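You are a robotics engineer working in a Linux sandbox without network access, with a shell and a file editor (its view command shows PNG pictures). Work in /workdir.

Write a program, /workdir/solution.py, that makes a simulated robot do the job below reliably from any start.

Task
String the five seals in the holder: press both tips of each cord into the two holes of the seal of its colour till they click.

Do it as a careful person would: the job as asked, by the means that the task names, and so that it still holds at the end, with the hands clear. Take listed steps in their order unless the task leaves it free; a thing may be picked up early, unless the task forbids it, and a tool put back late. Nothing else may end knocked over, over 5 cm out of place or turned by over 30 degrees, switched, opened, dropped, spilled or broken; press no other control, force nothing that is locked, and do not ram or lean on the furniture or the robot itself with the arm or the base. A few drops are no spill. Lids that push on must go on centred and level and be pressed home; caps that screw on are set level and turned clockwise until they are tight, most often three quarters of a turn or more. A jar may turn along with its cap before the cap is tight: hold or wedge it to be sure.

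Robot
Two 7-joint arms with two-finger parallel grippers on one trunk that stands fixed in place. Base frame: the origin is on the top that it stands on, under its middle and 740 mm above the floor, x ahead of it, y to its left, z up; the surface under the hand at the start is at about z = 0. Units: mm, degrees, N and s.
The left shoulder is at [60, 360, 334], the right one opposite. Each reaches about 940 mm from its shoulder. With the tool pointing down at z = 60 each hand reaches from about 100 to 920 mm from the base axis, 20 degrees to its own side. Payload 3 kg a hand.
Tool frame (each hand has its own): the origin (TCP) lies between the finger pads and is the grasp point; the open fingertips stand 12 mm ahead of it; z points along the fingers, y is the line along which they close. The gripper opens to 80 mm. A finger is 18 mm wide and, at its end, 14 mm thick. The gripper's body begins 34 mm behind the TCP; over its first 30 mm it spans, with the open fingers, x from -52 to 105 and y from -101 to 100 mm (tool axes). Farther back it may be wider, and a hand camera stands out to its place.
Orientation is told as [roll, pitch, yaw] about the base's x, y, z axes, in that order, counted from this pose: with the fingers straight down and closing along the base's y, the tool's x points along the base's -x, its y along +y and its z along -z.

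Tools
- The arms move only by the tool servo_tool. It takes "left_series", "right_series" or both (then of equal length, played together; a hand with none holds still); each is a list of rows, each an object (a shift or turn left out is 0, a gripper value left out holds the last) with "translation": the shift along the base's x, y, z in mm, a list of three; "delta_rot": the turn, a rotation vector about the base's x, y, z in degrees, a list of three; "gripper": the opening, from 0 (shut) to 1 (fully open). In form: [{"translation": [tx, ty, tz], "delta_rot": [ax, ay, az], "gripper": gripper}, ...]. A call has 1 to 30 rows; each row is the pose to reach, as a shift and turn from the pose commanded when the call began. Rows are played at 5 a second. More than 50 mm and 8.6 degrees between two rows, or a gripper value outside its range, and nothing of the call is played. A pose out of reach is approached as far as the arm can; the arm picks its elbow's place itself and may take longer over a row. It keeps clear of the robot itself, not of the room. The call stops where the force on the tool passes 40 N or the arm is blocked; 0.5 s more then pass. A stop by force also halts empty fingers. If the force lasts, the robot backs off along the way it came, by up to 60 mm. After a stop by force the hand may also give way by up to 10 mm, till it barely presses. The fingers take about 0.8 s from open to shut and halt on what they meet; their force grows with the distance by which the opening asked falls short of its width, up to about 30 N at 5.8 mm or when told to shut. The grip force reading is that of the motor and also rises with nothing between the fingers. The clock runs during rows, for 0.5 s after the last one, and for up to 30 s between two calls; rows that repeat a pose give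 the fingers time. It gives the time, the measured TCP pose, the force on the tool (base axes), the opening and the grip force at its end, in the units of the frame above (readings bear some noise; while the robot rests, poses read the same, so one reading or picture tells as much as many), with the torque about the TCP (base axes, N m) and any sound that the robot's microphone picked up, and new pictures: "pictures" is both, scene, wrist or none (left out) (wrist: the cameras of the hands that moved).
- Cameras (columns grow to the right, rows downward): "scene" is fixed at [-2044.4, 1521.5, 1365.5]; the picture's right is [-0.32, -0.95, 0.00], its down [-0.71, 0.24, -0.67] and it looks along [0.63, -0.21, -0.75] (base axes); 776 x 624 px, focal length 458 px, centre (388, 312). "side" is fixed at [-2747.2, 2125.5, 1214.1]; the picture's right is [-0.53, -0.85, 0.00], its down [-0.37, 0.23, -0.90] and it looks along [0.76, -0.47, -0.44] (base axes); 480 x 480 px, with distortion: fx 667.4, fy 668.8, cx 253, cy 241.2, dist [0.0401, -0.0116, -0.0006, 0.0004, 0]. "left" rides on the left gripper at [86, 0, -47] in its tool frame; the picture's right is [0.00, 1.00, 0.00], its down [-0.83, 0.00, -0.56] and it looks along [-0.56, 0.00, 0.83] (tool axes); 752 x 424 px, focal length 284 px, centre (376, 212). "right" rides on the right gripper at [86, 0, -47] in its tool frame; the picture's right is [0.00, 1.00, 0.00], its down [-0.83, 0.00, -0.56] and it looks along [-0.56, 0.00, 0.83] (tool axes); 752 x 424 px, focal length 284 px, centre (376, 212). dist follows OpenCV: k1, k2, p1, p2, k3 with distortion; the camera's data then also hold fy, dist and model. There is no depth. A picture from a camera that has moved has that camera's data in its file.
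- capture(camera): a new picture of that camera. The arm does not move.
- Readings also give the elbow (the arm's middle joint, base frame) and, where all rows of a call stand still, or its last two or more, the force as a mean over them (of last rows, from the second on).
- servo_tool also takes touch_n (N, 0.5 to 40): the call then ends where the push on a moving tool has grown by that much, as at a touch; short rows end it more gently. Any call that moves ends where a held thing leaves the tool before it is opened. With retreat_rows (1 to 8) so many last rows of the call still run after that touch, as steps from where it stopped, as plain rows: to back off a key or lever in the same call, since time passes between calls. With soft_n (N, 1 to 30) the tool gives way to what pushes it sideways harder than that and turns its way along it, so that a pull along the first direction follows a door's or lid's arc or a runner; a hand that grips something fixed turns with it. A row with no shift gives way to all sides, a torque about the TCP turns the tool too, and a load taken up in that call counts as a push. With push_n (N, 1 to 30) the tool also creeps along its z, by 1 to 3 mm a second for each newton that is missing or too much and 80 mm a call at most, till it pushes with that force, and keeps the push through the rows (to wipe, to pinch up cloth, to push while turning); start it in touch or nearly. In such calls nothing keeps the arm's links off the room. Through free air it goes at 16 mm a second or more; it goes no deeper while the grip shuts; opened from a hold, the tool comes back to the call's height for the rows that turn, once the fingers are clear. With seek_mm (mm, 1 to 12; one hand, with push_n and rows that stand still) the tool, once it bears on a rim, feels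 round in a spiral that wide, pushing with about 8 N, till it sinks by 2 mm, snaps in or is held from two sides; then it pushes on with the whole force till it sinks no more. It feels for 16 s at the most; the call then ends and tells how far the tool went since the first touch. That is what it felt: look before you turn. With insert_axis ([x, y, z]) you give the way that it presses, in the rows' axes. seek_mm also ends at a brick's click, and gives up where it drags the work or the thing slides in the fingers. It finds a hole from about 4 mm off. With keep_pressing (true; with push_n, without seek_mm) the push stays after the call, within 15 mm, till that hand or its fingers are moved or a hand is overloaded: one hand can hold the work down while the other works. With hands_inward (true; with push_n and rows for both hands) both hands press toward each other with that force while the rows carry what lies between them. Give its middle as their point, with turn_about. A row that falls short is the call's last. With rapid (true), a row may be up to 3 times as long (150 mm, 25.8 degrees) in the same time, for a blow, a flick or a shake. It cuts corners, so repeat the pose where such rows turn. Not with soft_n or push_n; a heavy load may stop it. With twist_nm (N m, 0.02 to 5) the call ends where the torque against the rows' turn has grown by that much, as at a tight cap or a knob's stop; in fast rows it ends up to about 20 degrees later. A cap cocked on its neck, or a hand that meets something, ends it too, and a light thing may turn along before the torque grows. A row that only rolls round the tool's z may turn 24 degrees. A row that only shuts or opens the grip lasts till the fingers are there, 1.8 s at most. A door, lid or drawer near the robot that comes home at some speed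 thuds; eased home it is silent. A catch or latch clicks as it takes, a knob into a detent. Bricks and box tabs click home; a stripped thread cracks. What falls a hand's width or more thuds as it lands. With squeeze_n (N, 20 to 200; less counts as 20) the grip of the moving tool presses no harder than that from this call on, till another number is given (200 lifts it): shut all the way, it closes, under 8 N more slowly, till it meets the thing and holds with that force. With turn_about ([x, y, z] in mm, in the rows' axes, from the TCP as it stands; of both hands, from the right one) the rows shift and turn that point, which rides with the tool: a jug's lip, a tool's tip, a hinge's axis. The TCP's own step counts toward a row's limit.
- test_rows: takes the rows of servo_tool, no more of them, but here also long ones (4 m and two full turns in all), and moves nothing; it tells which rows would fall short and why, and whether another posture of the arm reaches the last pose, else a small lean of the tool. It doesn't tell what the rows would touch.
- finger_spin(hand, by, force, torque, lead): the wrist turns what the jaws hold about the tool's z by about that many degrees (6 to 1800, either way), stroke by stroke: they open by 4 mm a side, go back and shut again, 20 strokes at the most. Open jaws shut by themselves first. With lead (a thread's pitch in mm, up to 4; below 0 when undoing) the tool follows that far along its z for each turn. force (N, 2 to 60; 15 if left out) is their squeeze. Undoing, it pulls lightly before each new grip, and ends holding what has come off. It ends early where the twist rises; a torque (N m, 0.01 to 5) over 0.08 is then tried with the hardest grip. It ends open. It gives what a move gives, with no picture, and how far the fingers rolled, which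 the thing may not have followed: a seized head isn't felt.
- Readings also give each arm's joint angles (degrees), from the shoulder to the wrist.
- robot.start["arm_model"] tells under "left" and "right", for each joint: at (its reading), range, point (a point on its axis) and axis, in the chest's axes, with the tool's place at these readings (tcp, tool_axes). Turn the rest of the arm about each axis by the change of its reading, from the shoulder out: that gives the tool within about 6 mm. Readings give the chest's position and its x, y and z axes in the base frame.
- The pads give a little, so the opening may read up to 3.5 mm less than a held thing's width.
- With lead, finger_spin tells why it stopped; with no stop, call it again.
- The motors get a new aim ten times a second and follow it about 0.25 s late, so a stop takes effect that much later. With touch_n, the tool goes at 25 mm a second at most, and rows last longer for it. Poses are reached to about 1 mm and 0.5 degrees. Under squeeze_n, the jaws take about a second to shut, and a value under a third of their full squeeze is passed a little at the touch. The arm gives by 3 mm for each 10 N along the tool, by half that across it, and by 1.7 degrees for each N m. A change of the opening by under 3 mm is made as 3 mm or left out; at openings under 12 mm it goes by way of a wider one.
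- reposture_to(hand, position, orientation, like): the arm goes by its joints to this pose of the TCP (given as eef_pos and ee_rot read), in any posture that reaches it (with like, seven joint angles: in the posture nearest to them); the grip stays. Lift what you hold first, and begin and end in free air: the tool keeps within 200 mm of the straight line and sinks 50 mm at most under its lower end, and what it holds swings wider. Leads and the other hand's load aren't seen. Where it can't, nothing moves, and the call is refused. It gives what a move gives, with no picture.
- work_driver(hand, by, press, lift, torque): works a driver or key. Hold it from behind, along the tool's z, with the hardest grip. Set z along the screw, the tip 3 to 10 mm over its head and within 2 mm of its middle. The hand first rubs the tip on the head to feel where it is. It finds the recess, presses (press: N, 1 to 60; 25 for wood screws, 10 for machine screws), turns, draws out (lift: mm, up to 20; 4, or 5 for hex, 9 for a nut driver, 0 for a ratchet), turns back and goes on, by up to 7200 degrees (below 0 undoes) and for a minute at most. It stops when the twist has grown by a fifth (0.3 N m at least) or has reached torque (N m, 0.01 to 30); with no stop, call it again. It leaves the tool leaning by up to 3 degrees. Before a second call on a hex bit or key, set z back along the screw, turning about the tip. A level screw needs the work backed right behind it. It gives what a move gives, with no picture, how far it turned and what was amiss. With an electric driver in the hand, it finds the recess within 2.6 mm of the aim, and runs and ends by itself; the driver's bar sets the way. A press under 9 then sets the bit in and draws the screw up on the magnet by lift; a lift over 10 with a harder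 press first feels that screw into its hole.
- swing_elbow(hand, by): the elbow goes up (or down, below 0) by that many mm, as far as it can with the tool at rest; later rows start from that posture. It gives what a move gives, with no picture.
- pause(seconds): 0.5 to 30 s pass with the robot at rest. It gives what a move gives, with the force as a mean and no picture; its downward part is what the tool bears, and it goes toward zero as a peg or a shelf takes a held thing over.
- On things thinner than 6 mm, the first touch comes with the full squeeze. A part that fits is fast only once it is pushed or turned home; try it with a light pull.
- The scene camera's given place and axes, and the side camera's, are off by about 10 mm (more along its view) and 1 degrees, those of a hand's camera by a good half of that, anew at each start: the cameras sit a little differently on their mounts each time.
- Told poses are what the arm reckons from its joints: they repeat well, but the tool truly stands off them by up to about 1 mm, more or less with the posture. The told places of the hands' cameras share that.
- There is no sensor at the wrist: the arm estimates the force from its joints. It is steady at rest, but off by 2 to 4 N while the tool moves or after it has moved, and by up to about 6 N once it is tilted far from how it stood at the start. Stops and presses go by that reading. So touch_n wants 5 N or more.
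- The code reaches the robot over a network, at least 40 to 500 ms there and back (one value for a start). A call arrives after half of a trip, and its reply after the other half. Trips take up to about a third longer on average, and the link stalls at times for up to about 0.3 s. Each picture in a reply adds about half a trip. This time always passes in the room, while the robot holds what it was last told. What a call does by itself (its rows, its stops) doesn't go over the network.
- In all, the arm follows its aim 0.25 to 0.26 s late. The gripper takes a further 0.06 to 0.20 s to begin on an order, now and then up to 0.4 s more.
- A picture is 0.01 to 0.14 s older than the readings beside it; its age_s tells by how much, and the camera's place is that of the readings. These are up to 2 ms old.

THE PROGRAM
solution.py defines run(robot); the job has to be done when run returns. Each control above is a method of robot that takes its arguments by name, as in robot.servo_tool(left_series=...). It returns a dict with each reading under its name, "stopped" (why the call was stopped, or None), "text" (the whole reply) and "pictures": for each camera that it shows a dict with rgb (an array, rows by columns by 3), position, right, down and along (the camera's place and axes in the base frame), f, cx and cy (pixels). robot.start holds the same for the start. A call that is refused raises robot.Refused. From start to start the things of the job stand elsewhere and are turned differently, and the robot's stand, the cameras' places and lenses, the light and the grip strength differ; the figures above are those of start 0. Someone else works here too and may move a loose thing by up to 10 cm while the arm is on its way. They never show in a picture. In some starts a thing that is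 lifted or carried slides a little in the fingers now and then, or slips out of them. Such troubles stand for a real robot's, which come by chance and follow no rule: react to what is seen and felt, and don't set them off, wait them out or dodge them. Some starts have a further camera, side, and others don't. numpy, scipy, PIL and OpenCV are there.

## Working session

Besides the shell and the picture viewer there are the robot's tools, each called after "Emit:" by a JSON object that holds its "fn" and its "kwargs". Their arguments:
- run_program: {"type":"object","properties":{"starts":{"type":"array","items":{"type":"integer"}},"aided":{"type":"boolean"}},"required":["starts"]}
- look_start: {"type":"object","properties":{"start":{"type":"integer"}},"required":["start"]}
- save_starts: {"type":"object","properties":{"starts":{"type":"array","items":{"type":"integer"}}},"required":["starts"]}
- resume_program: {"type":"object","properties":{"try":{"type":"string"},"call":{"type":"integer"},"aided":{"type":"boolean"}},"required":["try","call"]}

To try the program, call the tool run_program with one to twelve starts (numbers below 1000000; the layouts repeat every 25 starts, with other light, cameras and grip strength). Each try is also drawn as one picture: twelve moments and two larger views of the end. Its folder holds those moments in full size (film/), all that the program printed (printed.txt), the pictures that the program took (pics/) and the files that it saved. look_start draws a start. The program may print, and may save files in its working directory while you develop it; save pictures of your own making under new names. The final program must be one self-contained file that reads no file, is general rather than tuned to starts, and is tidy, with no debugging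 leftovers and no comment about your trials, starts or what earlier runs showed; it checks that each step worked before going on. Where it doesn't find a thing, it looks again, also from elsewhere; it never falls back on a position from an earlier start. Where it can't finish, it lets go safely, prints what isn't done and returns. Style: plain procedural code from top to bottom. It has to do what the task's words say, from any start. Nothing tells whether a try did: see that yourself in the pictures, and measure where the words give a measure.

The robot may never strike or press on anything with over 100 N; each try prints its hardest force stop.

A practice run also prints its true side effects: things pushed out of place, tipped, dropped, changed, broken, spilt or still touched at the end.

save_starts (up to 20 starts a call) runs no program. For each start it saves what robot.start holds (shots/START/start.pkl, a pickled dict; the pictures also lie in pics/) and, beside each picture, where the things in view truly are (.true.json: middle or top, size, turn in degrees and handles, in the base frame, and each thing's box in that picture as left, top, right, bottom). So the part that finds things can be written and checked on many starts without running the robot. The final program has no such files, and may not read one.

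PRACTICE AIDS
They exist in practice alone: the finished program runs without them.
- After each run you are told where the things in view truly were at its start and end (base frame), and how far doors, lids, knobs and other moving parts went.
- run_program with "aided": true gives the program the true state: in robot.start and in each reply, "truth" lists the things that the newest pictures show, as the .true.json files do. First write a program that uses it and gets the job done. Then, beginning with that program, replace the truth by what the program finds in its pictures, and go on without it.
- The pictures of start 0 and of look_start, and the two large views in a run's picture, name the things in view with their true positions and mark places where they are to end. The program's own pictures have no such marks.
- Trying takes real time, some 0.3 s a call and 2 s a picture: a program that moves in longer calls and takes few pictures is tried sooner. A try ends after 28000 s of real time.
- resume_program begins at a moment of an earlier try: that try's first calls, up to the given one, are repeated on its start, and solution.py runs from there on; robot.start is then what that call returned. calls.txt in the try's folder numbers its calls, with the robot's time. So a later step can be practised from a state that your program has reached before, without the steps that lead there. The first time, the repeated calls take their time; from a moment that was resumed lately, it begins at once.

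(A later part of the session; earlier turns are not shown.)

```bash
cd /workdir && cat src/60_plan.py src/70_act.py src/80_run.py
```

```text
# ---------------------------------------------------------------- planning a step

def finger_points(place, axes, opening):
    outline = [(0, 12), (7, 12), (14, 12), (0, 4), (7, 4), (15, 4), (0, -5), (8, -5), (16, -5), (10, -14), (26, -16)]
    points = [(x, side * (opening / 2 + y), z) for x in (-9, -4.5, 0, 4.5, 9) for side in (1, -1) for y, z in outline]
    return place + np.array(points) @ axes.T


def fingers_fit(job, place, axes, opening):
    return distance_to(job_solids(job) + mast_solids(), finger_points(place, axes, opening)).min() > 1.5


def ink_under(job, middle, azimuth, along, across, weights):
    """The area of cord in a rectangle of the bench, with a weight for each colour."""
    points = middle + along[:, None, None] * heading(azimuth) + across[None, :, None] * heading(azimuth + 90)
    cells = np.float32(points - job.grid[0, 0])
    return sum(weight * cv2.remap(job.ink[colour], cells[..., 1], cells[..., 0], cv2.INTER_LINEAR).sum()
               for colour, weight in weights.items())


def grip_pose(tip, grip):
    """The tool pose that puts the fingers' lowest edge under the point of a tip that a grip is at."""
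    axes = leaning(azimuth_of(tip.way) + grip.flip + grip.skew, grip.lean)
    edge = tip.centre + grip.at * tip.way - (BARREL_RADIUS + 1.5) * UP
    if edge[2] > 20:
        edge[2] = max(edge[2], lowest_of(tip.centre, tip.way) + 2)
    elif edge[2] < (0.4 if grip is PRESS_GRIP else 10):
        edge[2] = 0.4
    return edge - axes @ [-9 * np.sign(grip.lean), 0, 12], axes


def in_hand(tip, place, axes):
    """A tip's place and direction in the tool's axes, once the fingers have shut on it."""
    return SimpleNamespace(colour=tip.colour, centre=(tip.centre - place) @ axes * [1, 0, 1], way=unit(tip.way @ axes * [1, 0, 1]))


def grip_clutter(job, tip, grip):
    """How much the cords and tips that lie near a tip are in the way of a grip."""
    place, axes = grip_pose(tip, grip)
    beside = np.arange(7 + abs(grip.skew) / 5, grip.opening / 2 + 15)
    along = np.arange(-5.0, 6) if grip.lean > 30 else np.arange(-9.0, 10)
    middle, azimuth = tip.centre + grip.at * tip.way, azimuth_of(tip.way) + grip.skew
    cords = (ink_under(job, middle, azimuth, along, np.append(beside, -beside), dict.fromkeys(COLOURS, 1))
             + ink_under(job, middle, azimuth, along[along < 5], np.arange(1 - beside[0], beside[0]),
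                         {colour: 0.6 for colour in COLOURS if colour != tip.colour}))
    others = [rod(other.centre - 10 * other.way, other.centre + 11 * other.way, BARREL_RADIUS)
              for tips in job.tips.values() for other in tips
              if other.colour != tip.colour or np.linalg.norm(other.centre - tip.centre) > 7]
    return cords / len(along) + 12 * (distance_to(others, finger_points(place, axes, grip.opening)).min() < 1)


def plan_grip(job, hand, tip, grip, least_gap=4.0):
    place, axes = grip_pose(tip, grip)
    plan = fingers_fit(job, place, axes, grip.opening) and reach(job, hand, place, axes, grip.opening, PICK_LIFT, least_gap)
    if not plan:
        return None
    plan.tip, plan.grip = tip, grip
    return plan


def press_options(job, hand, held, hole):
    """The ways to press a held tip into a hole, from behind the holder or from before it.

    The camera is on the side of the hole that is filled last, so that the fingers stay clear of the first tip."""
    holes = job.holes[held.colour]
    camera_side = 1 if bool(job.filled[held.colour]) == (hole == 1) else -1
    beside = holes.mean(0) + camera_side * SEAL_PITCH * job.along
    crowded = any(job.filled[colour] and np.linalg.norm(pair.mean(0) - beside) < 30 for colour, pair in job.holes.items())
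    lean = -np.degrees(np.arctan2(held.way[0], held.way[2]))
    for behind in (1, -1):
        for swing in (40, 48, 56, 33, 63):
            axes = leaning(azimuth_of(behind * job.back) + behind * camera_side * swing, lean)
            place = holes[hole] - axes @ (held.centre + TIP_END * held.way) - PIN_DEPTH * UP
            plan = reach(job, hand, place, axes, NARROW, PRESS_LIFT)
            if plan:
                plan.merit += 2 * behind - abs(swing - 44) / 4 - crowded * swing / 5 - abs(plan.hover[4] - 50) / 30
                plan.hole = hole
                yield plan


def leaves_room(job, held, hole):
    """Whether the other hole of a seal can still be reached once this one is filled."""
    job.filled[held.colour].append(hole)
    reachable = any(next(press_options(job, hand, held, 1 - hole), None) for hand in HANDS)
    job.filled[held.colour].pop()
    return reachable


def plan_press(job, hand, held):
    filled = job.filled[held.colour]
    holes = [1 - filled[0]] if filled else [hole for hole in (0, 1) if leaves_room(job, held, hole)]
    return max((plan for hole in holes for plan in press_options(job, hand, held, hole)), key=lambda plan: plan.merit, default=None)


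def pressing_hands(job, colour):
    """The hands that can press the next tip of a colour home, the better one first."""
    tip = SimpleNamespace(colour=colour, centre=BARREL_RADIUS * UP, way=heading(0))
    held = in_hand(tip, *grip_pose(tip, PRESS_GRIP))
    plans = [plan for plan in (plan_press(job, hand, held) for hand in HANDS) if plan]
    return [plan.hand for plan in sorted(plans, key=lambda plan: -plan.merit - 8 * (plan.hand == job.hand))]


def misses_at(job, tip, grip):
    """How often a tip could not be taken where it lies; tries with a like grip count double."""
    return sum(1 + (tried.flip == grip.flip and abs(tried.lean - grip.lean) + abs(tried.skew - grip.skew) < 30)
               for place, tried in job.missed if np.linalg.norm(tip.centre - place) < 9)


def plan_stringing(job, tip, hands, most_clutter):
    """A grip from which a tip can go straight into its seal, or None."""
    if abs(tip.way[2]) > 0.4 or grip_clutter(job, tip, PRESS_GRIP) + misses_at(job, tip, PRESS_GRIP) > most_clutter:
        return None
    return next((plan for plan in (plan_grip(job, hand, tip, PRESS_GRIP) for hand in hands) if plan), None)


def span_to_seal(job, tip):
    return np.linalg.norm((tip.centre + TIP_TAIL * tip.way - job.holes[tip.colour].mean(0))[:2])


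def resting_spots(job, colour, hands, mate):
    """Free places before a seal where a tip of its colour can lie to be taken for pressing, the best first."""
    weights = {other: 0.4 if other == colour else 1 for other in COLOURS}
    seal = job.holes[colour].mean(0) * [1, 1, 0]
    spots = []
    for ahead, aside, turn in np.mgrid[-165:-124:13, -110:111:10, -50:51:25].reshape(3, -1).T:
        azimuth = azimuth_of(-job.back) + turn
        spot = SimpleNamespace(colour=colour, centre=seal + job.frame @ [ahead, aside, BARREL_RADIUS], way=heading(azimuth))
        apart = np.linalg.norm(spot.centre - mate.centre) if mate else 60
        if span_to_seal(job, spot) < SLACK_SPAN - 10 and 40 < apart < 130:
            cords = ink_under(job, spot.centre, azimuth, np.arange(-20.0, 17), np.arange(-25.0, 26), weights)
            tried = sum(np.linalg.norm(spot.centre - earlier) < 25 for earlier in job.laid[colour])
            spot.cost = cords / 12 + abs(ahead + 145) / 25 + abs(aside) / 80 + abs(turn) / 40 + max(apart - 60, 0) / 30 + 2 * tried
            spots.append(spot)
    for spot in sorted(spots, key=lambda spot: spot.cost):
        turned_spots = [SimpleNamespace(colour=colour, centre=spot.centre, way=rot([0, 0, a]) @ spot.way) for a in (-10, 10)]
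        if any(all(plan_grip(job, hand, tip, PRESS_GRIP, 6) for tip in turned_spots) for hand in hands):
            yield spot


def plan_laying(job, hand, held, grip, spot):
    """How to lay a held tip on a spot, coming in pin first so that the cord trails behind it."""
    axes = leaning(azimuth_of(spot.way) + grip.flip, grip.lean)
    place = spot.centre - axes @ held.centre
    lowest = min(finger_points(place, axes, NARROW)[:, 2].min() - 0.6, lowest_of(spot.centre, axes @ held.way))
    for behind in (35, 0):
        plan = reach(job, hand, place - lowest * UP, axes, NARROW, PICK_LIFT - behind * spot.way)
        if plan:
            plan.spot = spot
            return plan
    return None


def plan_moving(job, tips, spots, hands):
    """The best grip to carry one of some tips to one of some spots, or None."""
    options = [(grip_clutter(job, tip, grip) + abs(grip.skew) / 8 + abs(grip.lean) / 30 + 3 * (hand != job.hand)
                + 4 * misses_at(job, tip, grip) + job.dice.uniform(0, 1 + 2 * job.setbacks[tip.colour]), hand, tip, grip)
               for tip in tips for grip in CARRY_GRIPS for hand in hands]
    best = None
    for cost, hand, tip, grip in sorted(options, key=lambda option: option[0]):
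        if best and cost > best.cost:
            break
        plan = plan_grip(job, hand, tip, grip)
        if plan:
            held = in_hand(tip, plan.place, plan.axes)
            laying = next((way for way in (plan_laying(job, hand, held, grip, spot) for spot in spots) if way), None)
            if laying:
                plan.cost = (cost + laying.spot.cost - spots[0].cost + max(35 - plan.merit, 0) / 5
                             + np.abs(laying.hover - plan.hover).max() / 100)
                if not best or plan.cost < best.cost:
                    best = plan
    return best


def lies_over_holder(job, colour):
    """Whether a cord reaches over the holder, other than to its own seal."""
    behind = any((tip.centre - job.holder) @ job.back > -HOLDER_HALF[0] for tip in job.tips[colour])
    over = ink_under(job, job.holder, azimuth_of(job.back), np.arange(-18.0, 40), np.arange(-195.0, 195), {colour: 1})
    return behind or (not job.filled[colour] and over > 80)


def handles_on_cord(job, colour):
    """Stretches to take a cord by where its tips cannot be taken: near a tip if one is seen, and facing it."""
    stretches = stretches_on(job.ink, job.grid, colour)
    for stretch in stretches:
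        toward = min((tip.centre - stretch.centre for tip in job.tips[colour]), key=np.linalg.norm, default=-35 * job.back)
        stretch.way *= np.copysign(1, stretch.way @ toward)
        stretch.score -= abs(np.linalg.norm(toward) - 35) / 40 + misses_at(job, stretch, PRESS_GRIP) + job.dice.uniform(0, 0.5)
    return sorted(stretches, key=lambda stretch: -stretch.score)[:14]


def nearer_seal(job, spot):
    """A spot for a stretch of a cord whose one end is fast: less of the cord lies between there and the seal."""
    toward = unit((job.holes[spot.colour].mean(0) - spot.centre) * [1, 1, 0])
    return SimpleNamespace(colour=spot.colour, centre=spot.centre + 60 * toward, way=-toward, cost=spot.cost)


def plan_step(job, colour):
    """What to do next with a cord: press a tip home, or first lay one where that can be done."""
    hands = pressing_hands(job, colour)
    tips = sorted(job.tips[colour], key=lambda tip: -span_to_seal(job, tip))
    moves = len(job.laid[colour])
    missing = 2 - len(tips) - len(job.filled[colour])
    direct = [plan_stringing(job, tip, hands, 1 + 0.7 * max(moves - 2, 0)) for tip in tips]
    ready = [tip for tip, plan in zip(tips, direct) if plan and span_to_seal(job, tip) < SLACK_SPAN]
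    for tip, plan in zip(tips, direct):
        if plan and (any(other is not tip for other in ready) or job.filled[colour] or moves >= 5):
            return SimpleNamespace(pick=plan, spots=None, bare=False, trouble=0, cost=15 * missing)
    ways = [(0, mate, [tip for tip in tips if tip is not mate], False) for mate in ready[:len(tips) - 1]]
    ways += [(6 * len(ways), None, tips, False), (12, None, handles_on_cord(job, colour), True)]
    draped, best = lies_over_holder(job, colour), None
    for penalty, mate, handles, bare in ways:
        if best and best.trouble < penalty + 2:
            break
        spots = [nearer_seal(job, spot) if bare and job.filled[colour] else spot
                 for spot in islice(resting_spots(job, colour, hands, mate), 14)]
        plan = plan_moving(job, handles, spots, HANDS)
        if plan and (not best or plan.cost + penalty < best.trouble):
            whole = not mate and bool(bare or ready or missing or np.linalg.norm(spots[0].centre - plan.tip.centre) > 120)
            best = SimpleNamespace(pick=plan, spots=spots, bare=bare, whole=whole, draped=draped, trouble=plan.cost + penalty)
            best.cost = best.trouble + spots[0].cost + spots[-1].cost + 15 * missing - 50 * draped
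    return best or next((SimpleNamespace(pick=plan, spots=None, bare=False, trouble=30, cost=30) for plan in direct if plan), None)


# ---------------------------------------------------------------- handling a tip

def near_views(job, plan):
    """A posture and a tool place near a plan's hover from which its tip is in plain sight, from two sides."""
    hand, tip, hover = plan.hand, plan.tip, plan.place + plan.lift
    turn, length, rise = np.mgrid[0:360:45, 0:76:25, 0:91:30].reshape(3, -1)
    shifts = length[:, None] * heading(azimuth_of(plan.axes[:, 1]) + turn) + rise[:, None] * UP
    q = shifted(hand, np.tile(plan.hover, (len(shifts), 1)), shifts)
    gap = np.minimum(clearances(hand, q, surroundings(job, hand), plan.opening).min(1), 2 * joint_room(q).min(1))
    shot = SimpleNamespace(**dict(vars(job.last_shot[hand]), place=hover, axes=plan.axes, opening=plan.opening))
    marks, eyes = tip.centre + np.outer([-14, -5, 5, 16], tip.way), camera_of(shot)[0] + shifts
    from_edges = cv2.distanceTransform(np.pad(in_sight(shot)[1:-1, 1:-1], 1), cv2.DIST_L2, 3)
    sight_lines = marks + (eyes[:, None] - marks) * np.linspace(0.05, 0.8, 25)[:, None, None, None]
    margin = np.minimum(sampled(shot, from_edges, marks - shifts[:, None]).min(1),
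                        3 * distance_to(job_solids(job) + mast_solids(), sight_lines).min((0, 2)))
    merit = 1.5 * np.minimum(gap, 14) + 1.5 * np.clip(margin, 0, 16) - 1000 * ((gap < 5) | (margin < 2))
    sights, away = unit(eyes - tip.centre), np.linalg.norm(shifts, axis=1)
    spread = np.degrees(np.arccos(np.clip(sights @ sights.T, -1, 1)))
    merits = (merit - away / 16)[:, None] + merit - away / 8 + 1.5 * np.minimum(spread, 20) - 1000 * (spread < 12)
    if merits.max() < -500:
        raise Setback('there is no room to look at the tip')
    first, second = np.unravel_index(merits.argmax(), merits.shape)
    log('views', shifts[first], shifts[second], margin[[first, second]], round(spread[first, second]))  #D
    return q[first], hover + shifts[second]


def lift_force(job):
    return job.now[job.hand + '_wrist_force'][2]


def bear_down(job, force, floor, step=1.5):
    """Lowers the tool step by step till it meets a force or a height, or till a click is heard.

    The arm also gives sideways under a load; each step makes up for that, as a tip that leans would jam."""
    start = pose(job, job.hand)[0]
    for _ in range(25):
        place = pose(job, job.hand)[0]
        if job.clicked or lift_force(job) > force or place[2] < floor:
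            break
        reply = play(job, job.hand, [{'translation': [*np.clip(start - place, -0.9, 0.9)[:2], -step]}])
< truncated lines 264-270 >
...(job, plan, bare):
    """Sets the fingers down on both sides of a tip and shuts them; job.held then tells how it sits in them."""
    hand, tip, for_pressing = plan.hand, plan.tip, plan.grip is PRESS_GRIP
    glide_freely(job, hand, plan.place + 14 * UP, plan.axes)
    glide(job, hand, plan.place + (2.5 if for_pressing else 0.8) * UP, plan.axes, stride=2, touch_n=8)
    if for_pressing or bare:
        job.clicked = False
        bear_down(job, lift_force(job) + 3, plan.place[2] - 1.8, 1.0)
    high = pose(job, hand)[0][2] - plan.place[2]
    under_tip = tip.centre[2] - finger_points(*pose(job, hand), 0)[:, 2].min()
    if high > 2.0 and (for_pressing or under_tip < 0.5):
        log('high', high, vars(job).pop('trace', ''))  #D
        raise Setback('something lies under the fingers')
    set_fingers(job, hand, 0)
    log('gripped', '%.1f' % high, pose(job, hand)[0] - plan.place, job.now[hand + '_opening'], vars(job).pop('trace', ''))  #D
    if not bare and not BARREL_RADIUS < job.now[hand + '_opening'] < 2 * BARREL_RADIUS + 3:
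        raise Setback(f'the fingers missed the {tip.colour} tip')
    place, axes = pose(job, hand)
    felt_bench = for_pressing and tip.centre[2] < 2 * BARREL_RADIUS
    job.held = in_hand(tip, place - felt_bench * min(high, 1.2) * UP, axes)
    job.held.grip, job.held.bare = plan.grip, bare


def check_grip(job):
    if job.now[job.hand + '_opening'] < BARREL_RADIUS and not job.held.bare:
        raise Setback(f'the {job.held.colour} tip slipped out of the fingers')


def measure(job, step):
    """Where the thing to be taken lies exactly: seen with the hand held as for the grip, or else from other sides."""
    hand, tip = step.pick.hand, step.pick.tip
    locate = locate_stretch if step.bare else locate_tip
    try:
        first, second = near_views(job, step.pick)
        travel(job, hand, first)
        shots = [look(job, hand)]
        glide_freely(job, hand, second, step.pick.axes)
        return locate(job, shots + [look(job, hand)], tip)
    except Setback:
        log('other views')  #D
        outward = azimuth_of((tip.centre - job.holder) @ job.back * job.back)
        shots = (look_from(job, hand, tip.centre, outward + turn, 0, 200) for turn in (35, -35, 90, -90))
        shots = list(islice(filter(None, shots), 2))
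        if len(shots) < 2:
            raise
        return locate(job, shots, tip)


def pick_up(job, step):
    """Measures a tip from near by, grips it and lifts it."""
    plan = step.pick
    hand = plan.hand
    take_turn(job, hand)
    if abs(job.now[hand + '_opening'] - plan.opening) > 3:
        set_fingers(job, hand, plan.opening)
    tip = measure(job, step)
    plan.tip.centre, plan.tip.way = tip.centre, tip.way
    plan = plan_grip(job, hand, tip, plan.grip, 2) or (step.spots and plan_moving(job, [tip], step.spots, [hand]))
    if not plan:
        raise Setback(f'the {tip.colour} tip cannot be taken as it lies')
    if abs(job.now[hand + '_opening'] - plan.opening) > 3:
        set_fingers(job, hand, plan.opening)
    turn = np.linalg.norm(rotvec(plan.axes @ pose(job, hand)[1].T))
    if turn < 15 and np.abs(plan.hover - joints(job, hand)).max() < 45 and can_glide(job, hand, plan.place + plan.lift, plan.axes):
        glide_freely(job, hand, plan.place + plan.lift, plan.axes)
    else:
        travel(job, hand, plan.hover)
    shut_on(job, plan, step.bare)
    glide_freely(job, hand, plan.place + plan.lift)
    check_grip(job)


def corners_by_seal(job):
    """A way on which the wrist turns before the seal, where the cord is slack and hangs clear of the bench."""
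    ahead = 65 if job.filled[job.held.colour] else 90
    return np.tile(job.holes[job.held.colour].mean(0) - ahead * job.back + 85 * UP, (2, 1))


def corners_aloft(job, start, end, height):
    """A way on which the whole cord is lifted off what it lies on, and comes down slantwise where there is room."""
    others = {colour: 1 for colour in COLOURS if colour != job.held.colour}

    def crowding(place):
        cords = ink_under(job, place, 0, np.arange(-40.0, 41), np.arange(-40.0, 41), others)
        return cords + 0.5 * np.linalg.norm(place - start) + 10 * max(abs(place[1]) - 190, 0)

    middle = end + ((job.holder - end) @ job.back - 135) * job.back
    landing = min((middle + side * 125 * job.along for side in (1, -1)), key=crowding)
    return np.array([start, landing]) * [1, 1, 0] + height * UP


def carry(job, goal, corners):
    travel(job, job.hand, goal, corners)
    check_grip(job)


def lay_down(job, spots, whole=False, draped=False):
    """Lays the held tip on the first of some spots that it can reach, without pulling at the cord's other end."""
    hand, held = job.hand, job.held
    plan = next((way for way in (plan_laying(job, hand, held, held.grip, spot) for spot in spots) if way), None)
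    if not plan:
        raise Setback(f'there is no place to lay the {held.colour} tip')
    log('lay', plan.spot.centre, round(azimuth_of(plan.spot.way)), round(plan.spot.cost, 1), whole, draped)  #D
    job.laid[held.colour].append(plan.spot.centre)
    start, end = pose(job, hand)[0], plan.place + plan.lift
    corners = (start + np.outer(ROUTE_SHARES[1:3], end - start)) * [1, 1, 0] + CARRY_HEIGHT * UP
    if job.filled[held.colour]:
        if draped or np.abs(plan.hover - joints(job, hand)).max() > 60:
            corners = corners_by_seal(job)
        if draped:
            corners[0] = (start + 2 * job.holes[held.colour].mean(0)) / 3
            corners[:, 2] = 215
    elif draped or whole:
        corners = corners_aloft(job, start, end, CORD_LENGTH + (120 if draped else 35))
    carry(job, plan.hover, corners)
    if not held.bare:
        glide_freely(job, hand, plan.place + 0.25 * plan.lift, plan.axes)
    glide(job, hand, plan.place, stride=2, touch_n=7)
    set_fingers(job, hand, max(NARROW, job.now[hand + '_opening'] + 8))
    job.held = None
    glide(job, hand, pose(job, hand)[0] + 14 * UP)
    glide_freely(job, hand, end)


def enter_hole(job, plan, hole):
    """Feels for a hole with the held tip's pin, and presses the tip in till it clicks or the grip gives."""
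    hand, held = job.hand, job.held
    across = plan.axes[:, 1]
    job.clicked = False
    for ahead, aside in PROBES:
        mouth = hole - plan.axes @ (held.centre + TIP_END * held.way) + ahead * np.cross(across, UP) + aside * across
        glide_freely(job, hand, mouth + 3 * UP, plan.axes, stride=6)
        look(job, hand)  #D
        log('above', ahead, aside, hole, truth(job, SimpleNamespace(colour=held.colour, centre=hole + 17.5 * UP)), truth(job, held.colour))  #D
        unloaded = min(lift_force(job), 4)
        play(job, hand, [{'translation': (mouth + UP - pose(job, hand)[0]).tolist()}])
        bear_down(job, unloaded + 12, mouth[2] - 4)
        log('probe', '%.0f' % unloaded, vars(job).pop('trace', ''))  #D
        if job.clicked or mouth[2] - pose(job, hand)[0][2] > 2.0:
            bear_down(job, unloaded + 28, mouth[2] - PIN_DEPTH - 1.5)
            play(job, hand, [{'translation': [0, 0, rise]} for rise in (-1, -1, 2)])
            log('pushed', job.clicked, job.drift, vars(job).pop('trace', ''))  #D
            return
        glide(job, hand, mouth + 3 * UP, stride=3)
    glide(job, hand, plan.place + plan.lift)
    raise Setback(f'the {held.colour} tip did not find its hole')


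def press_tail(job, hole):
    """Drives home a tip that stands half way in its hole: the fingers, upright and shut round the cord, bear on it."""
    hand = job.hand
    facing = pose(job, hand)[1]
    for lean, swing in product((0, -10, -20, -30, -45), (0, 12, -12, 24, -24)):
        axes = leaning(azimuth_of(facing[:, 0]) + swing, lean)
        home = hole + (TIP_SHOULDER - TIP_TAIL) * UP - axes @ [min(-lean / 6, 7.5), 0, 12]
        if fingers_fit(job, home, axes, NARROW) and can_glide(job, hand, home + 5 * UP, axes):
            break
    else:
        return
    glide(job, hand, home + 10 * UP, axes)
    glide_freely(job, hand, home + 8.5 * UP, axes)
    set_fingers(job, hand, 2 * CORD_RADIUS + 1.4)
    unloaded = min(lift_force(job), 4)
    bear_down(job, unloaded + 5, home[2] - 4)
    play(job, hand, [{'translation': [0, 0, 2]}])
    set_fingers(job, hand, 0)
    look(job, hand)  #D
    log('tail', lean, swing, pose(job, hand)[0] - home, vars(job).pop('trace', ''), truth(job, SimpleNamespace(colour=job.colour, centre=hole + 5.5 * UP)), job.now[hand + '_opening'])  #D
    bear_down(job, unloaded + 30, home[2] - 4)
    look(job, hand)  #D
    log('tailed', job.clicked, job.drift, vars(job).pop('trace', ''), truth(job, SimpleNamespace(colour=job.colour, centre=hole + 5.5 * UP)), job.now[hand + '_opening'])  #D
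    play(job, hand, [{'translation': [0, 0, np.clip(0.2 * lift_force(job), 0.5, 5)]}])
    set_fingers(job, hand, NARROW)


def draw_back(job):
    """Takes the fingers straight off a standing tip, till its cord is out from between them: it could lift the seal."""
    place, axes = pose(job, job.hand)
    glide(job, job.hand, place - 12 * axes[:, 2] + 14 * UP, stride=6)
    for back, rise in ((60, 50), (40, 62), (20, 75), (0, 90), (40, 35), (0, 62), (0, 45)):
        if can_glide(job, job.hand, place - back * axes[:, 2] + rise * UP, axes):
            break
    glide(job, job.hand, place - back * axes[:, 2] + rise * UP, stride=10)
    if back < 60: log('back', back, rise)  #D


def press_home(job):
    """Presses the held tip into its seal till it clicks, and lets go of it."""
    hand, held = job.hand, job.held
    check_held(job, [look(job, hand)])
    plan = plan_press(job, hand, held)
    if not plan:
        raise Setback(f'the {held.colour} seal is out of reach')
    log('press', plan.hole, round(azimuth_of(plan.axes[:, 0])), round(plan.merit))  #D
    job.colour = held.colour  #D
    carry(job, plan.hover, corners_by_seal(job))
    shots = [look(job, hand)]
    glide_freely(job, hand, plan.place + 34 * UP, plan.axes)
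    shots.append(look(job, hand))
    check_held(job, shots)
    refresh_holes(job, shots[0], held.colour)
    hole = job.holes[held.colour][plan.hole]
    enter_hole(job, plan, hole)
    set_fingers(job, hand, NARROW)
    job.held = None
    job.filled[held.colour].append(plan.hole)
    job.unheard.add((held.colour, plan.hole))
    for _ in range(3):
        if not job.clicked:
            press_tail(job, hole)
    if job.clicked:
        job.unheard.remove((held.colour, plan.hole))
    draw_back(job)


def recover(job):
    """Lays down what the hand still holds, opens it and takes it off the bench."""
    hand = job.hand
    if job.held and job.now[hand + '_opening'] > 2 * CORD_RADIUS:
        try:
            lay_down(job, islice(resting_spots(job, job.held.colour, HANDS, None), 20))
        except Setback:
            glide(job, hand, pose(job, hand)[0] - 15 * UP, stride=3, touch_n=6)
    job.held = None
    set_fingers(job, hand, max(NARROW, job.now[hand + '_opening'] + 4))
    place = pose(job, hand)[0]
    if place[2] < 50:
        glide(job, hand, np.append(place[:2], 58))
    set_fingers(job, hand, NARROW)


# ---------------------------------------------------------------- the job

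def new_job(robot):
    """What is known at the start: till they are seen, the holder and the chart may stand anywhere along the bench."""
    things = {'holder': [box([280, 0, 0], [60, 300, SEAL_TOP + 4])], 'seals': [],
              'chart': chart_solids(np.array([310.0, 0, 0]), 0, 420) + [box([540, 0, 0], [100, 420, 182])]}
    return SimpleNamespace(robot=robot, now=dict(robot.start), hand=None, held=None, things=things, board=[],
                           mount={hand: np.zeros(6) for hand in HANDS}, holes={}, tips={}, ink=None, missed=[], last_shot={},
                           barred={hand: [] for hand in HANDS},
                           grid=level_grid(MAP_MIDDLE, MAP_HALF, BARREL_RADIUS, 1), dice=np.random.default_rng(0),
                           filled={colour: [] for colour in COLOURS}, laid={colour: [] for colour in COLOURS},
                           setbacks=dict.fromkeys(COLOURS, 0), clicked=False, unheard=set())


def open_colours(job):
    return [colour for colour in COLOURS if colour in job.holes and len(job.filled[colour]) < 2 and job.setbacks[colour] < MOST_SETBACKS]


def choose_step(job, colours, current):
    """Stays with the cord in hand as long as that goes well; else takes the one that is easiest to do."""
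    steps = [plan_step(job, current)] if current in colours else []
    if not steps or not steps[0] or steps[0].trouble > 12:
        steps += [plan_step(job, colour) for colour in colours if colour != current]
    steps = [step for step in steps if step]
    if len(steps) > 1: log('choices', [(step.pick.tip.colour, round(step.cost, 1)) for step in steps])  #D
    return min(steps, key=lambda step: step.cost + 3 * job.setbacks[step.pick.tip.colour], default=None)


def do_step(job, step):
    """Carries a step out, or leaves things safe for another try; tells whether it worked."""
    try:
        pick_up(job, step)
        if step.spots:
            lay_down(job, step.spots, step.whole, step.draped)
        else:
            press_home(job)
        return True
    except Setback as setback:
        print(f'Trying again: {setback}.')
        job.setbacks[step.pick.tip.colour] += 1
        job.missed.append((step.pick.tip.centre, step.pick.grip))
        recover(job)
        return False


def string_seals(job):
    current, at_a_loss = None, 0
    for _ in range(MOST_STEPS):
        survey(job, [current] if current in open_colours(job) else open_colours(job))
        if all(len(job.filled[colour]) == 2 for colour in COLOURS):
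            return
        step = choose_step(job, open_colours(job), current)
        if step:
            current, at_a_loss = step.pick.tip.colour, 0
            log('STEP', current, 'pull' if step.bare else 'move' if step.spots else 'press', step.pick.hand, step.pick.tip.centre, tuple(vars(step.pick.grip).values())[:3], round(step.trouble, 1))  #D
            if not do_step(job, step) and job.setbacks[current] % 3 == 0:
                current = None
        elif at_a_loss < 2:
            current, at_a_loss = None, at_a_loss + 1
            take_turn(job, OTHER[job.hand])
        else:
            raise Setback('no loose tip can be taken')


def run(robot):
    job = new_job(robot)
    try:
        for hand in reversed(HANDS):
            shots = calibrate(job, hand)
        place_chart(job, shots[::2])
        string_seals(job)
    except Setback as setback:
        print(f'Giving up: {setback}.')
    for hand in HANDS:
        try:
            park(job, hand)
        except Setback as setback:
            print(f'The {hand} arm stays where it is: {setback}.')
    undone = [f'{colour} ({2 - len(job.filled[colour])} of 2 tips)' for colour in COLOURS if len(job.filled[colour]) < 2]
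    print('Not strung: ' + ', '.join(undone) if undone else 'All five seals are strung.')
```

```bash
cd /workdir && cat src/40_camera.py src/45_tips.py; sed -n 36,50p src/70_act.py
```

```text
# ---------------------------------------------------------------- pictures

def new_shot(picture, place, axes, opening, mount):
    """A picture in colours that count from the bench's grey, with the tool pose that it was taken from."""
    rgb = np.asarray(picture['rgb'], np.float32)
    sample = rgb[::4, ::4].reshape(-1, 3) + 1
    light = sample.mean(1, keepdims=True)
    rgb = rgb / (np.median(sample / light, 0) * np.median(light))
    return SimpleNamespace(rgb=rgb, place=place, axes=axes, mount=mount, opening=opening,
                           f=picture['f'], middle=np.array([picture['cx'], picture['cy']]) - 0.5)


def look(job, hand):
    note(job, job.robot.pause(seconds=0.5))
    picture = job.robot.capture(camera=hand)['pictures'][hand]
    job.last_shot[hand] = new_shot(picture, *pose(job, hand), job.now[hand + '_opening'], job.mount[hand])
    return job.last_shot[hand]


def camera_of(shot):
    """Place and axes of a shot's camera; mount holds the shift and turn by which it sits off its told place."""
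    eye = shot.place + shot.axes @ (CAMERA_PLACE + shot.mount[:3])
    return eye, shot.axes @ CAMERA_AXES @ rot(shot.mount[3:])


def pixels_of(shot, points):
    eye, axes = camera_of(shot)
    local = (points - eye) @ axes
    return shot.middle + shot.f * local[..., :2] / np.maximum(local[..., 2:], 1e-3)


def in_sight(shot):
    """The mask of the pixels that the fingers do not cover."""
    mask = np.ones(shot.rgb.shape[:2], np.uint8)
    for side in (1, -1):
        for part in FINGER_OUTLINE:
            corners = np.array([(x, side * (shot.opening / 2 + y), z) for half, y, z in part for x in (-half, half)])
            pixels = pixels_of(shot, shot.place + corners @ shot.axes.T)
            cv2.fillConvexPoly(mask, cv2.convexHull(np.int32(np.round(pixels))), 0)
    return mask


def level_grid(middle, half, height, step):
    x, y = (np.arange(-h, h + step / 2, step) + m for m, h in zip(middle[:2], half))
    return np.stack(np.broadcast_arrays(x[:, None], y[None, :], float(height)), -1)


def sampled(shot, picture, points):
    """The values of a picture, or of a map made from it, at a grid of points in the room."""
    pixels = np.float32(np.clip(pixels_of(shot, points), -9, 9999))
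    return cv2.remap(picture, pixels[..., 0], pixels[..., 1], cv2.INTER_LINEAR)


def disc(radius, step, hollow=-9.0):
    n = int(radius / step) + 1
    r = step * np.hypot(*np.mgrid[-n:n + 1, -n:n + 1])
    weight = np.clip((radius - r) / step + 0.5, 0, 1) * np.clip((r - hollow) / step + 0.5, 0, 1)
    return np.float32(weight / weight.sum())


def peaks(score, least, apart):
    top = (score >= cv2.dilate(score, np.ones((2 * apart + 1,) * 2))) & (score > least)
    found = np.argwhere(top)
    return found[np.argsort(-score[top])]


# ---------------------------------------------------------------- seals

def holes_in(shot, middle, half):
    """The dark round spots at the height of the seals' tops within some area."""
    step = 0.5
    grid = level_grid(middle, half, SEAL_TOP, step)
    value = sampled(shot, shot.rgb * in_sight(shot)[..., None], grid).max(2)
    inner = cv2.filter2D(value, -1, disc(1.6, step))
    soft = cv2.GaussianBlur(value, (0, 0), 1.2)
    around = np.min([np.roll(soft, np.int32(np.round(heading(a)[:2] * 4.1 / step)), (0, 1)) for a in range(0, 360, 30)], 0)
    depth = cv2.GaussianBlur(cv2.filter2D(value, -1, disc(3.8, step, 2.6)) - cv2.filter2D(value, -1, disc(2.6, step)), (0, 0), 1)
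    holes = []
    for i, j in peaks(np.float32(depth * (around > 1.2 * inner + 0.08)), 0.05, 6)[:60]:
        patch = depth[i - 1:i + 2, j - 1:j + 2]
        if patch.shape == (3, 3):
            slip = [(p[2] - p[0]) / max(4 * p[1] - 2 * p[0] - 2 * p[2], 1e-6) for p in (patch[:, 1], patch[1])]
            holes.append(grid[i, j] + step * np.append(np.clip(slip, -1, 1), 0))
    return holes


def colour_name(rgb):
    tint = rgb / rgb.sum()
    return min(COLOURS, key=lambda colour: np.linalg.norm(tint - TINTS[colour]))


def seals_in(shot, middle, half):
    """The seals that show both their holes, each as the two holes' places, by colour."""
    holes = holes_in(shot, middle, half)
    best = {}
    for a in holes:
        for b in holes:
            if b[1] - a[1] > HOLE_OFFSET and abs(np.linalg.norm(b - a) / (2 * HOLE_OFFSET) - 1) < 0.12:
                across = np.cross(UP, unit(b - a))
                between = np.array([[a + t * (b - a) + s * across for t in (0.25, 0.4, 0.5, 0.6, 0.75)] for s in (-2, 0, 2)])
                beside = np.array([[(a + b) / 2 + s * across for s in (-10, 10)]])
                top, off = sampled(shot, shot.rgb, between).reshape(-1, 3), sampled(shot, shot.rgb, beside)
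                value = top.max(1)
                flaw = value.std() / value.mean() + 0.3 * off.max(2).min() / value.mean()
                colour = colour_name(top.mean(0))
                if flaw < best.get(colour, (0.3,))[0]:
                    best[colour] = flaw, np.array([a, b])
    return {colour: pair for colour, (_, pair) in best.items()}


def fit_mount(shots, sightings):
    """Finds how a camera sits on its hand from the holes seen in differently turned shots; gives the holes."""
    mount = shots[0].mount
    colours = [colour for colour in COLOURS if any(colour in seen for seen in sightings)]
    first = [np.median([seen[colour] for seen in sightings if colour in seen], 0) for colour in colours]
    marks = [(shot, colours.index(colour), pixels_of(shot, pair))
             for shot, seen in zip(shots, sightings) for colour, pair in seen.items()]

    def holes_of(x):
        return np.dstack([x[7:].reshape(-1, 2, 2), np.full((len(colours), 2), SEAL_TOP + x[6])])

    def misfit(x):
        mount[:] = x[:6]
        holes = holes_of(x)
        return np.concatenate([x[:7] / MOUNT_SPREAD] + [(pixels_of(shot, holes[k]) - seen).ravel() / 0.6 for shot, k, seen in marks])

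    x = np.concatenate([mount, [0], np.array(first)[..., :2].ravel()])
    for loss in ('soft_l1', 'cauchy'):
        x = least_squares(misfit, x, loss=loss, f_scale=3).x
    error = np.abs(misfit(x)[7:]).reshape(-1, 4).max(1) * 0.6
    return dict(zip(colours, holes_of(x))), error


# ---------------------------------------------------------------- the chart

def chart_points(foot, azimuth, across, up):
    """Places on the chart's board; foot and azimuth may be stacks."""
    back, side = heading(azimuth)[..., None, :], heading(azimuth + 90)[..., None, :]
    slope = np.sin(np.radians(CHART_LEAN)) * back + np.cos(np.radians(CHART_LEAN)) * UP
    return foot[..., None, :] + np.asarray(across)[:, None] * side + np.asarray(up)[:, None] * slope


def find_chart(shots, front):
    """The middle of the chart's lower edge and the way that it leans, from its bright outline, or None."""
    n, half = 14, CHART_WIDTH / 2
    rim = np.array([(a, 0, 0, 1) for a in np.linspace(8 - half, half - 8, 2 * n)]
                   + [(s * half, u, -s, 0) for s in (1, -1) for u in np.linspace(10, 130, n)])
    lights = [in_sight(shot) * (9 + np.log(np.maximum(cv2.GaussianBlur(shot.rgb.min(2), (0, 0), 1), 1))) for shot in shots]

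    def contrast(guess, reach):
        total = 0
        for shot, light in zip(shots, lights):
            inside, outside = (sampled(shot, light, chart_points(guess * [1, 1, 0], guess[:, 2], *(rim[:, :2] + r * rim[:, 2:]).T))
                               for r in (reach, -reach))
            total += np.where(np.minimum(inside, outside) > 8.9, np.clip(inside - outside, -0.3, 0.3), 0).mean(1)
        return total / len(shots)

    guess = np.mgrid[front:500:7, -300:301:8, -40:41:3].reshape(3, -1).T.astype(float)
    score = np.concatenate([contrast(part, 6) for part in np.array_split(guess, 12)])
    guess = guess[score.argmax()] + np.mgrid[-8:9:2, -10:11:2, -4:5].reshape(3, -1).T
    score = contrast(guess, 3)
    best = guess[score.argmax()]
    return (best * [1, 1, 0], best[2]) if score.max() > 0.08 else None


# ---------------------------------------------------------------- cords and tips

def inks(rgb, ground):
    """How much of each cord's colour, and of brass, the pixels hold; ground is the brightness around them."""
    light = rgb.mean(-1)
    chroma = (rgb - light[..., None]) / (3 * light[..., None] + 0.3)
    hues = np.float32([TINTS[colour] for colour in COLOURS[:4]]) - np.float32(1 / 3)
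    amount = chroma @ np.float32(unit(hues)).T
    nearest = amount.argmax(-1)
    ink = {colour: np.clip(1.7 * amount[..., k] / np.linalg.norm(hues[k]) - 0.25, 0, 1) * (nearest == k)
           for k, colour in enumerate(COLOURS[:4])}
    ink['brass'] = np.clip(amount[..., 1] / 0.09 - 0.25, 0, 1) * (nearest == 1)
    ink['white'] = np.clip((light / (ground + 0.05) - 1.15) / 0.55, 0, 1) * np.clip(2.5 - amount.max(-1) / 0.03, 0, 1)
    return ink


def hidden_by(shot, solids, mask):
    """Clears the pixels of a mask that some boxes cover."""
    signs = np.mgrid[-1:2:2, -1:2:2, -1:2:2].reshape(3, -1).T
    eye, view = camera_of(shot)
    for centre, axes, half, _ in solids:
        corners = centre + (signs * half) @ axes.T
        if ((corners - eye) @ view[:, 2]).min() > 5:
            cv2.fillConvexPoly(mask, cv2.convexHull(np.int32(np.round(pixels_of(shot, corners)))), 0)
    return mask


def ink_maps(shot, grid, screens):
    """The inks on a level grid with a step of 1 mm, leaving out what lies behind the fingers or some boxes."""
    rgb = sampled(shot, shot.rgb, grid)
    seen = sampled(shot, np.float32(hidden_by(shot, screens, in_sight(shot))), grid) > 0.99
    light = np.where(seen, rgb.mean(2), 1)
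    ground = cv2.medianBlur(np.uint8(np.clip(100 * light, 0, 255)), 31) / np.float32(100)
    return {name: np.float32(ink * seen) for name, ink in inks(rgb, ground).items()}


def matches(ink, grid, colour, marks, cells):
    """Near each of some cells, where and how a pattern of marks (along, across, two weights) fits the inks best."""
    along, across, of_colour, of_brass = np.float32(marks).T
    trials = np.mgrid[-5:9, -1:2, 0:360:10].reshape(3, -1).T
    ahead, aside = heading(trials[:, 2])[:, None, :2], heading(trials[:, 2] + 90)[:, None, :2]
    spots = np.float32((trials[:, :1] + along)[..., None] * ahead + (trials[:, 1:2] + across)[..., None] * aside)
    found = []
    for cell in cells:
        rows, columns = spots[..., 0] + np.float32(cell[0]), spots[..., 1] + np.float32(cell[1])
        score = (cv2.remap(ink[colour], columns, rows, cv2.INTER_LINEAR) @ of_colour
                 + cv2.remap(ink['brass'], columns, rows, cv2.INTER_LINEAR) @ of_brass)
        t, s, azimuth = trials[score.argmax()]
        centre = grid[tuple(cell)] + t * heading(azimuth) + s * heading(azimuth + 90)
        found.append(SimpleNamespace(colour=colour, centre=centre, way=heading(azimuth), score=score.max()))
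    return sorted(found, key=lambda match: -match.score)


def tips_on(ink, grid, colour):
    """The tips of one colour on a map of inks, the likeliest first."""
    marks = [(t, s, 1 / 15, 0) for t in (-9, -6, -3, 0, 3) for s in (-2.5, 0, 2.5)]
    marks += [(t, k * s, -1 / 10, 0) for t, s in ((-17, 6), (-12, 6.5), (-6, 7.5), (1, 7.5), (8.5, 4.5), (13, 4.5)) for k in (1, -1)]
    marks += [(t, 0, 0, 0.7 / 3) for t in (8, 10, 12)] + [(-15, 0, 0.15, 0)]
    marks += [(t, s, 0, -0.15) for t, s in ((18, 0), (20, 0), (17, 3.5), (17, -3.5), (10, 5), (10, -5))]
    kept = []
    for tip in matches(ink, grid, colour, marks, peaks(cv2.GaussianBlur(ink[colour], (0, 0), 2.8), 0.5, 3)[:40]):
        if tip.score > 0.7 and all(np.linalg.norm(barrel_of(tip) - barrel_of(other)) > 7 for other in kept):
            kept.append(tip)
    return kept


def stretches_on(ink, grid, colour):
    """Straight stretches of bare cord on a map of inks; they are told, and can be taken, like tips."""
    marks = [(t, s, -0.15 if s else 0.2, 0) for t in (-10, -6, -2, 2, 6) for s in (-3.5, 0, 3.5)]
    cells = peaks(cv2.GaussianBlur(ink[colour], (0, 0), 1), 0.25, 3)[:150]
    return [stretch for stretch in matches(ink, grid, colour, marks, cells) if stretch.score > 0.45]


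def barrel_of(tip):
    return tip.centre - 3 * tip.way


def outline_gap(shot, pixels, centre, way, profile):
    """How far pixels lie outside the picture of a round, convex part of a tip."""
    fan = heading(np.arange(0, 360, 15.0))[:, :2]
    side = unit(np.cross(way, [0.01, 0.02, 1]))
    ring = fan @ [side, np.cross(way, side)]
    outline = pixels_of(shot, np.concatenate([centre + t * way + r * ring for t, r in profile]))
    ahead = unit(outline[-len(fan):].mean(0) - outline[:len(fan)].mean(0))
    normals = (fan @ [ahead, ahead[::-1] * [-1, 1]]).T
    return (pixels @ normals - (outline @ normals).max(0)).max(1)


def patch_round(shot, centre, way, profile):
    """The visible pixels within the picture of a round body, with their inks."""
    rows, columns = np.nonzero(in_sight(shot))
    pixels = np.stack([columns, rows], 1)
    pixels = pixels[np.abs(pixels - pixels_of(shot, centre)).max(1) < 100]
    pixels = pixels[outline_gap(shot, pixels, centre, way, profile) < 0]
    if len(pixels) < 100:
        raise Setback('the tip is out of sight')
    rgb = shot.rgb[pixels[:, 1], pixels[:, 0]]
    return SimpleNamespace(shot=shot, pixels=pixels, ink=inks(rgb, np.percentile(rgb.mean(1), 40)))


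def covered_by(patch, centre, way):
    """How far a tip's barrel and its pin would cover each pixel of a patch."""
    barrel, pin = (0.5 - 0.5 * np.tanh(outline_gap(patch.shot, patch.pixels, centre, way, profile))
                   for profile in (BARREL_PROFILE, PIN_PROFILE))
    return barrel, pin * (1 - barrel)


def mismatch(patch, colour, centre, way):
    barrel, pin = covered_by(patch, centre, way)
    if colour == 'gold':
        return barrel + 0.7 * pin - patch.ink['gold']
    return np.concatenate([barrel - patch.ink[colour], 0.7 * (pin - patch.ink['brass'])])


def direction(azimuth, pitch):
    return np.cos(np.radians(pitch)) * heading(azimuth) + np.sin(np.radians(pitch)) * UP


def fit_tip(shots, tip):
    """Refines the place and direction of a tip till its outline fits some shots."""
    x = np.append(tip.centre, [azimuth_of(tip.way), 0])
    for _ in range(2):
        patches = [patch_round(shot, x[:3], direction(*x[3:]), [(-13, 7), (-9, 9), (8, 9), (19, 5)]) for shot in shots]

        def misfit(x):
            return np.concatenate([mismatch(patch, tip.colour, x[:3], direction(*x[3:])) for patch in patches] + [x[4:] / 20])

        x = least_squares(misfit, x, x_scale=[1, 1, 1, 5, 5], loss='soft_l1', f_scale=0.4, max_nfev=20).x
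    return SimpleNamespace(colour=tip.colour, centre=x[:3], way=direction(*x[3:]))


def lowest_of(centre, way):
    """The height of the lowest point of a tip."""
    return centre[2] + min(t * way[2] - r * np.hypot(*way[:2]) for t, r in BARREL_PROFILE + PIN_PROFILE)


def slide_in(shots, held):
    """How far a held tip has slid along itself and aside, from the edges that all of some shots show round its pin."""
    step = 0.25
    t, s = np.mgrid[-4:25:step, -7:7:step]
    points = held.centre + t[..., None] * held.way + s[..., None] * np.array([0, 1, 0])
    views = [sampled(shot, shot.rgb, shot.place + points @ shot.axes.T) for shot in shots]
    slopes = np.array([np.gradient(cv2.GaussianBlur(np.log(view + 0.15), (0, 0), 1), step, axis=(0, 1)) for view in views])
    along, across = np.minimum(np.linalg.norm(slopes, axis=-1), 0.6).min(0)
    brass = np.min([inks(view, 1)['brass'] for view in views], 0)
    slides = np.mgrid[-7:7.1:step, -2:2.1:step].reshape(2, -1).T

    def mean_at(values, marks):
        cells = np.int32(np.round((slides[:, None] + [(a, k * b) for a, b in marks for k in (1, -1)] - [t[0, 0], s[0, 0]]) / step))
        return values[cells[..., 0], cells[..., 1]].mean(1)

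    pin = mean_at(brass, [(a, 0.6) for a in (6.5, 8, 9.5, 11, 12.5)])
    score = (mean_at(across, [(a, PIN_RADIUS) for a in (6.5, 8, 9.5, 11)] + [(12.5, 1.4), (13.7, 0.9), (3.5, 4), (4.5, 4)])
             + mean_at(along, [(TIP_SHOULDER, 2.6), (TIP_SHOULDER, 3.3), (TIP_END, 0)]) * 0.6
             + pin * 0.4 - np.linalg.norm(slides, axis=1) * 0.01)
    return slides[score.argmax()], pin[score.argmax()]


def crossing(a, b, through_a, through_b):
    """Where two lines of sight come nearest each other, and how near."""
    u, v = unit(through_a - a), unit(through_b - b)
    s, t = np.linalg.lstsq(np.stack([u, -v], 1), b - a, rcond=None)[0]
    return (a + s * u + b + t * v) / 2, np.linalg.norm(a + s * u - b - t * v)


    for _ in range(25):
        place = pose(job, job.hand)[0]
        if job.clicked or lift_force(job) > force or place[2] < floor:
            break
        reply = play(job, job.hand, [{'translation': [*np.clip(start - place, -0.9, 0.9)[:2], -step]}])
        job.trace = getattr(job, 'trace', '') + ' %.1f:%.0f' % (pose(job, job.hand)[0][2] - floor, lift_force(job))  #D
        job.drift = 'd%s f%s' % ((pose(job, job.hand)[0] - start)[:2], np.round(job.now[job.hand + '_wrist_force'][:2]))  #D
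        if reply['stopped']:
            break


def shut_on(job, plan, bare):
    """Sets the fingers down on both sides of a tip and shuts them; job.held then tells how it sits in them."""
    hand, tip, for_pressing = plan.hand, plan.tip, plan.grip is PRESS_GRIP
    glide_freely(job, hand, plan.place + 14 * UP, plan.axes)
```

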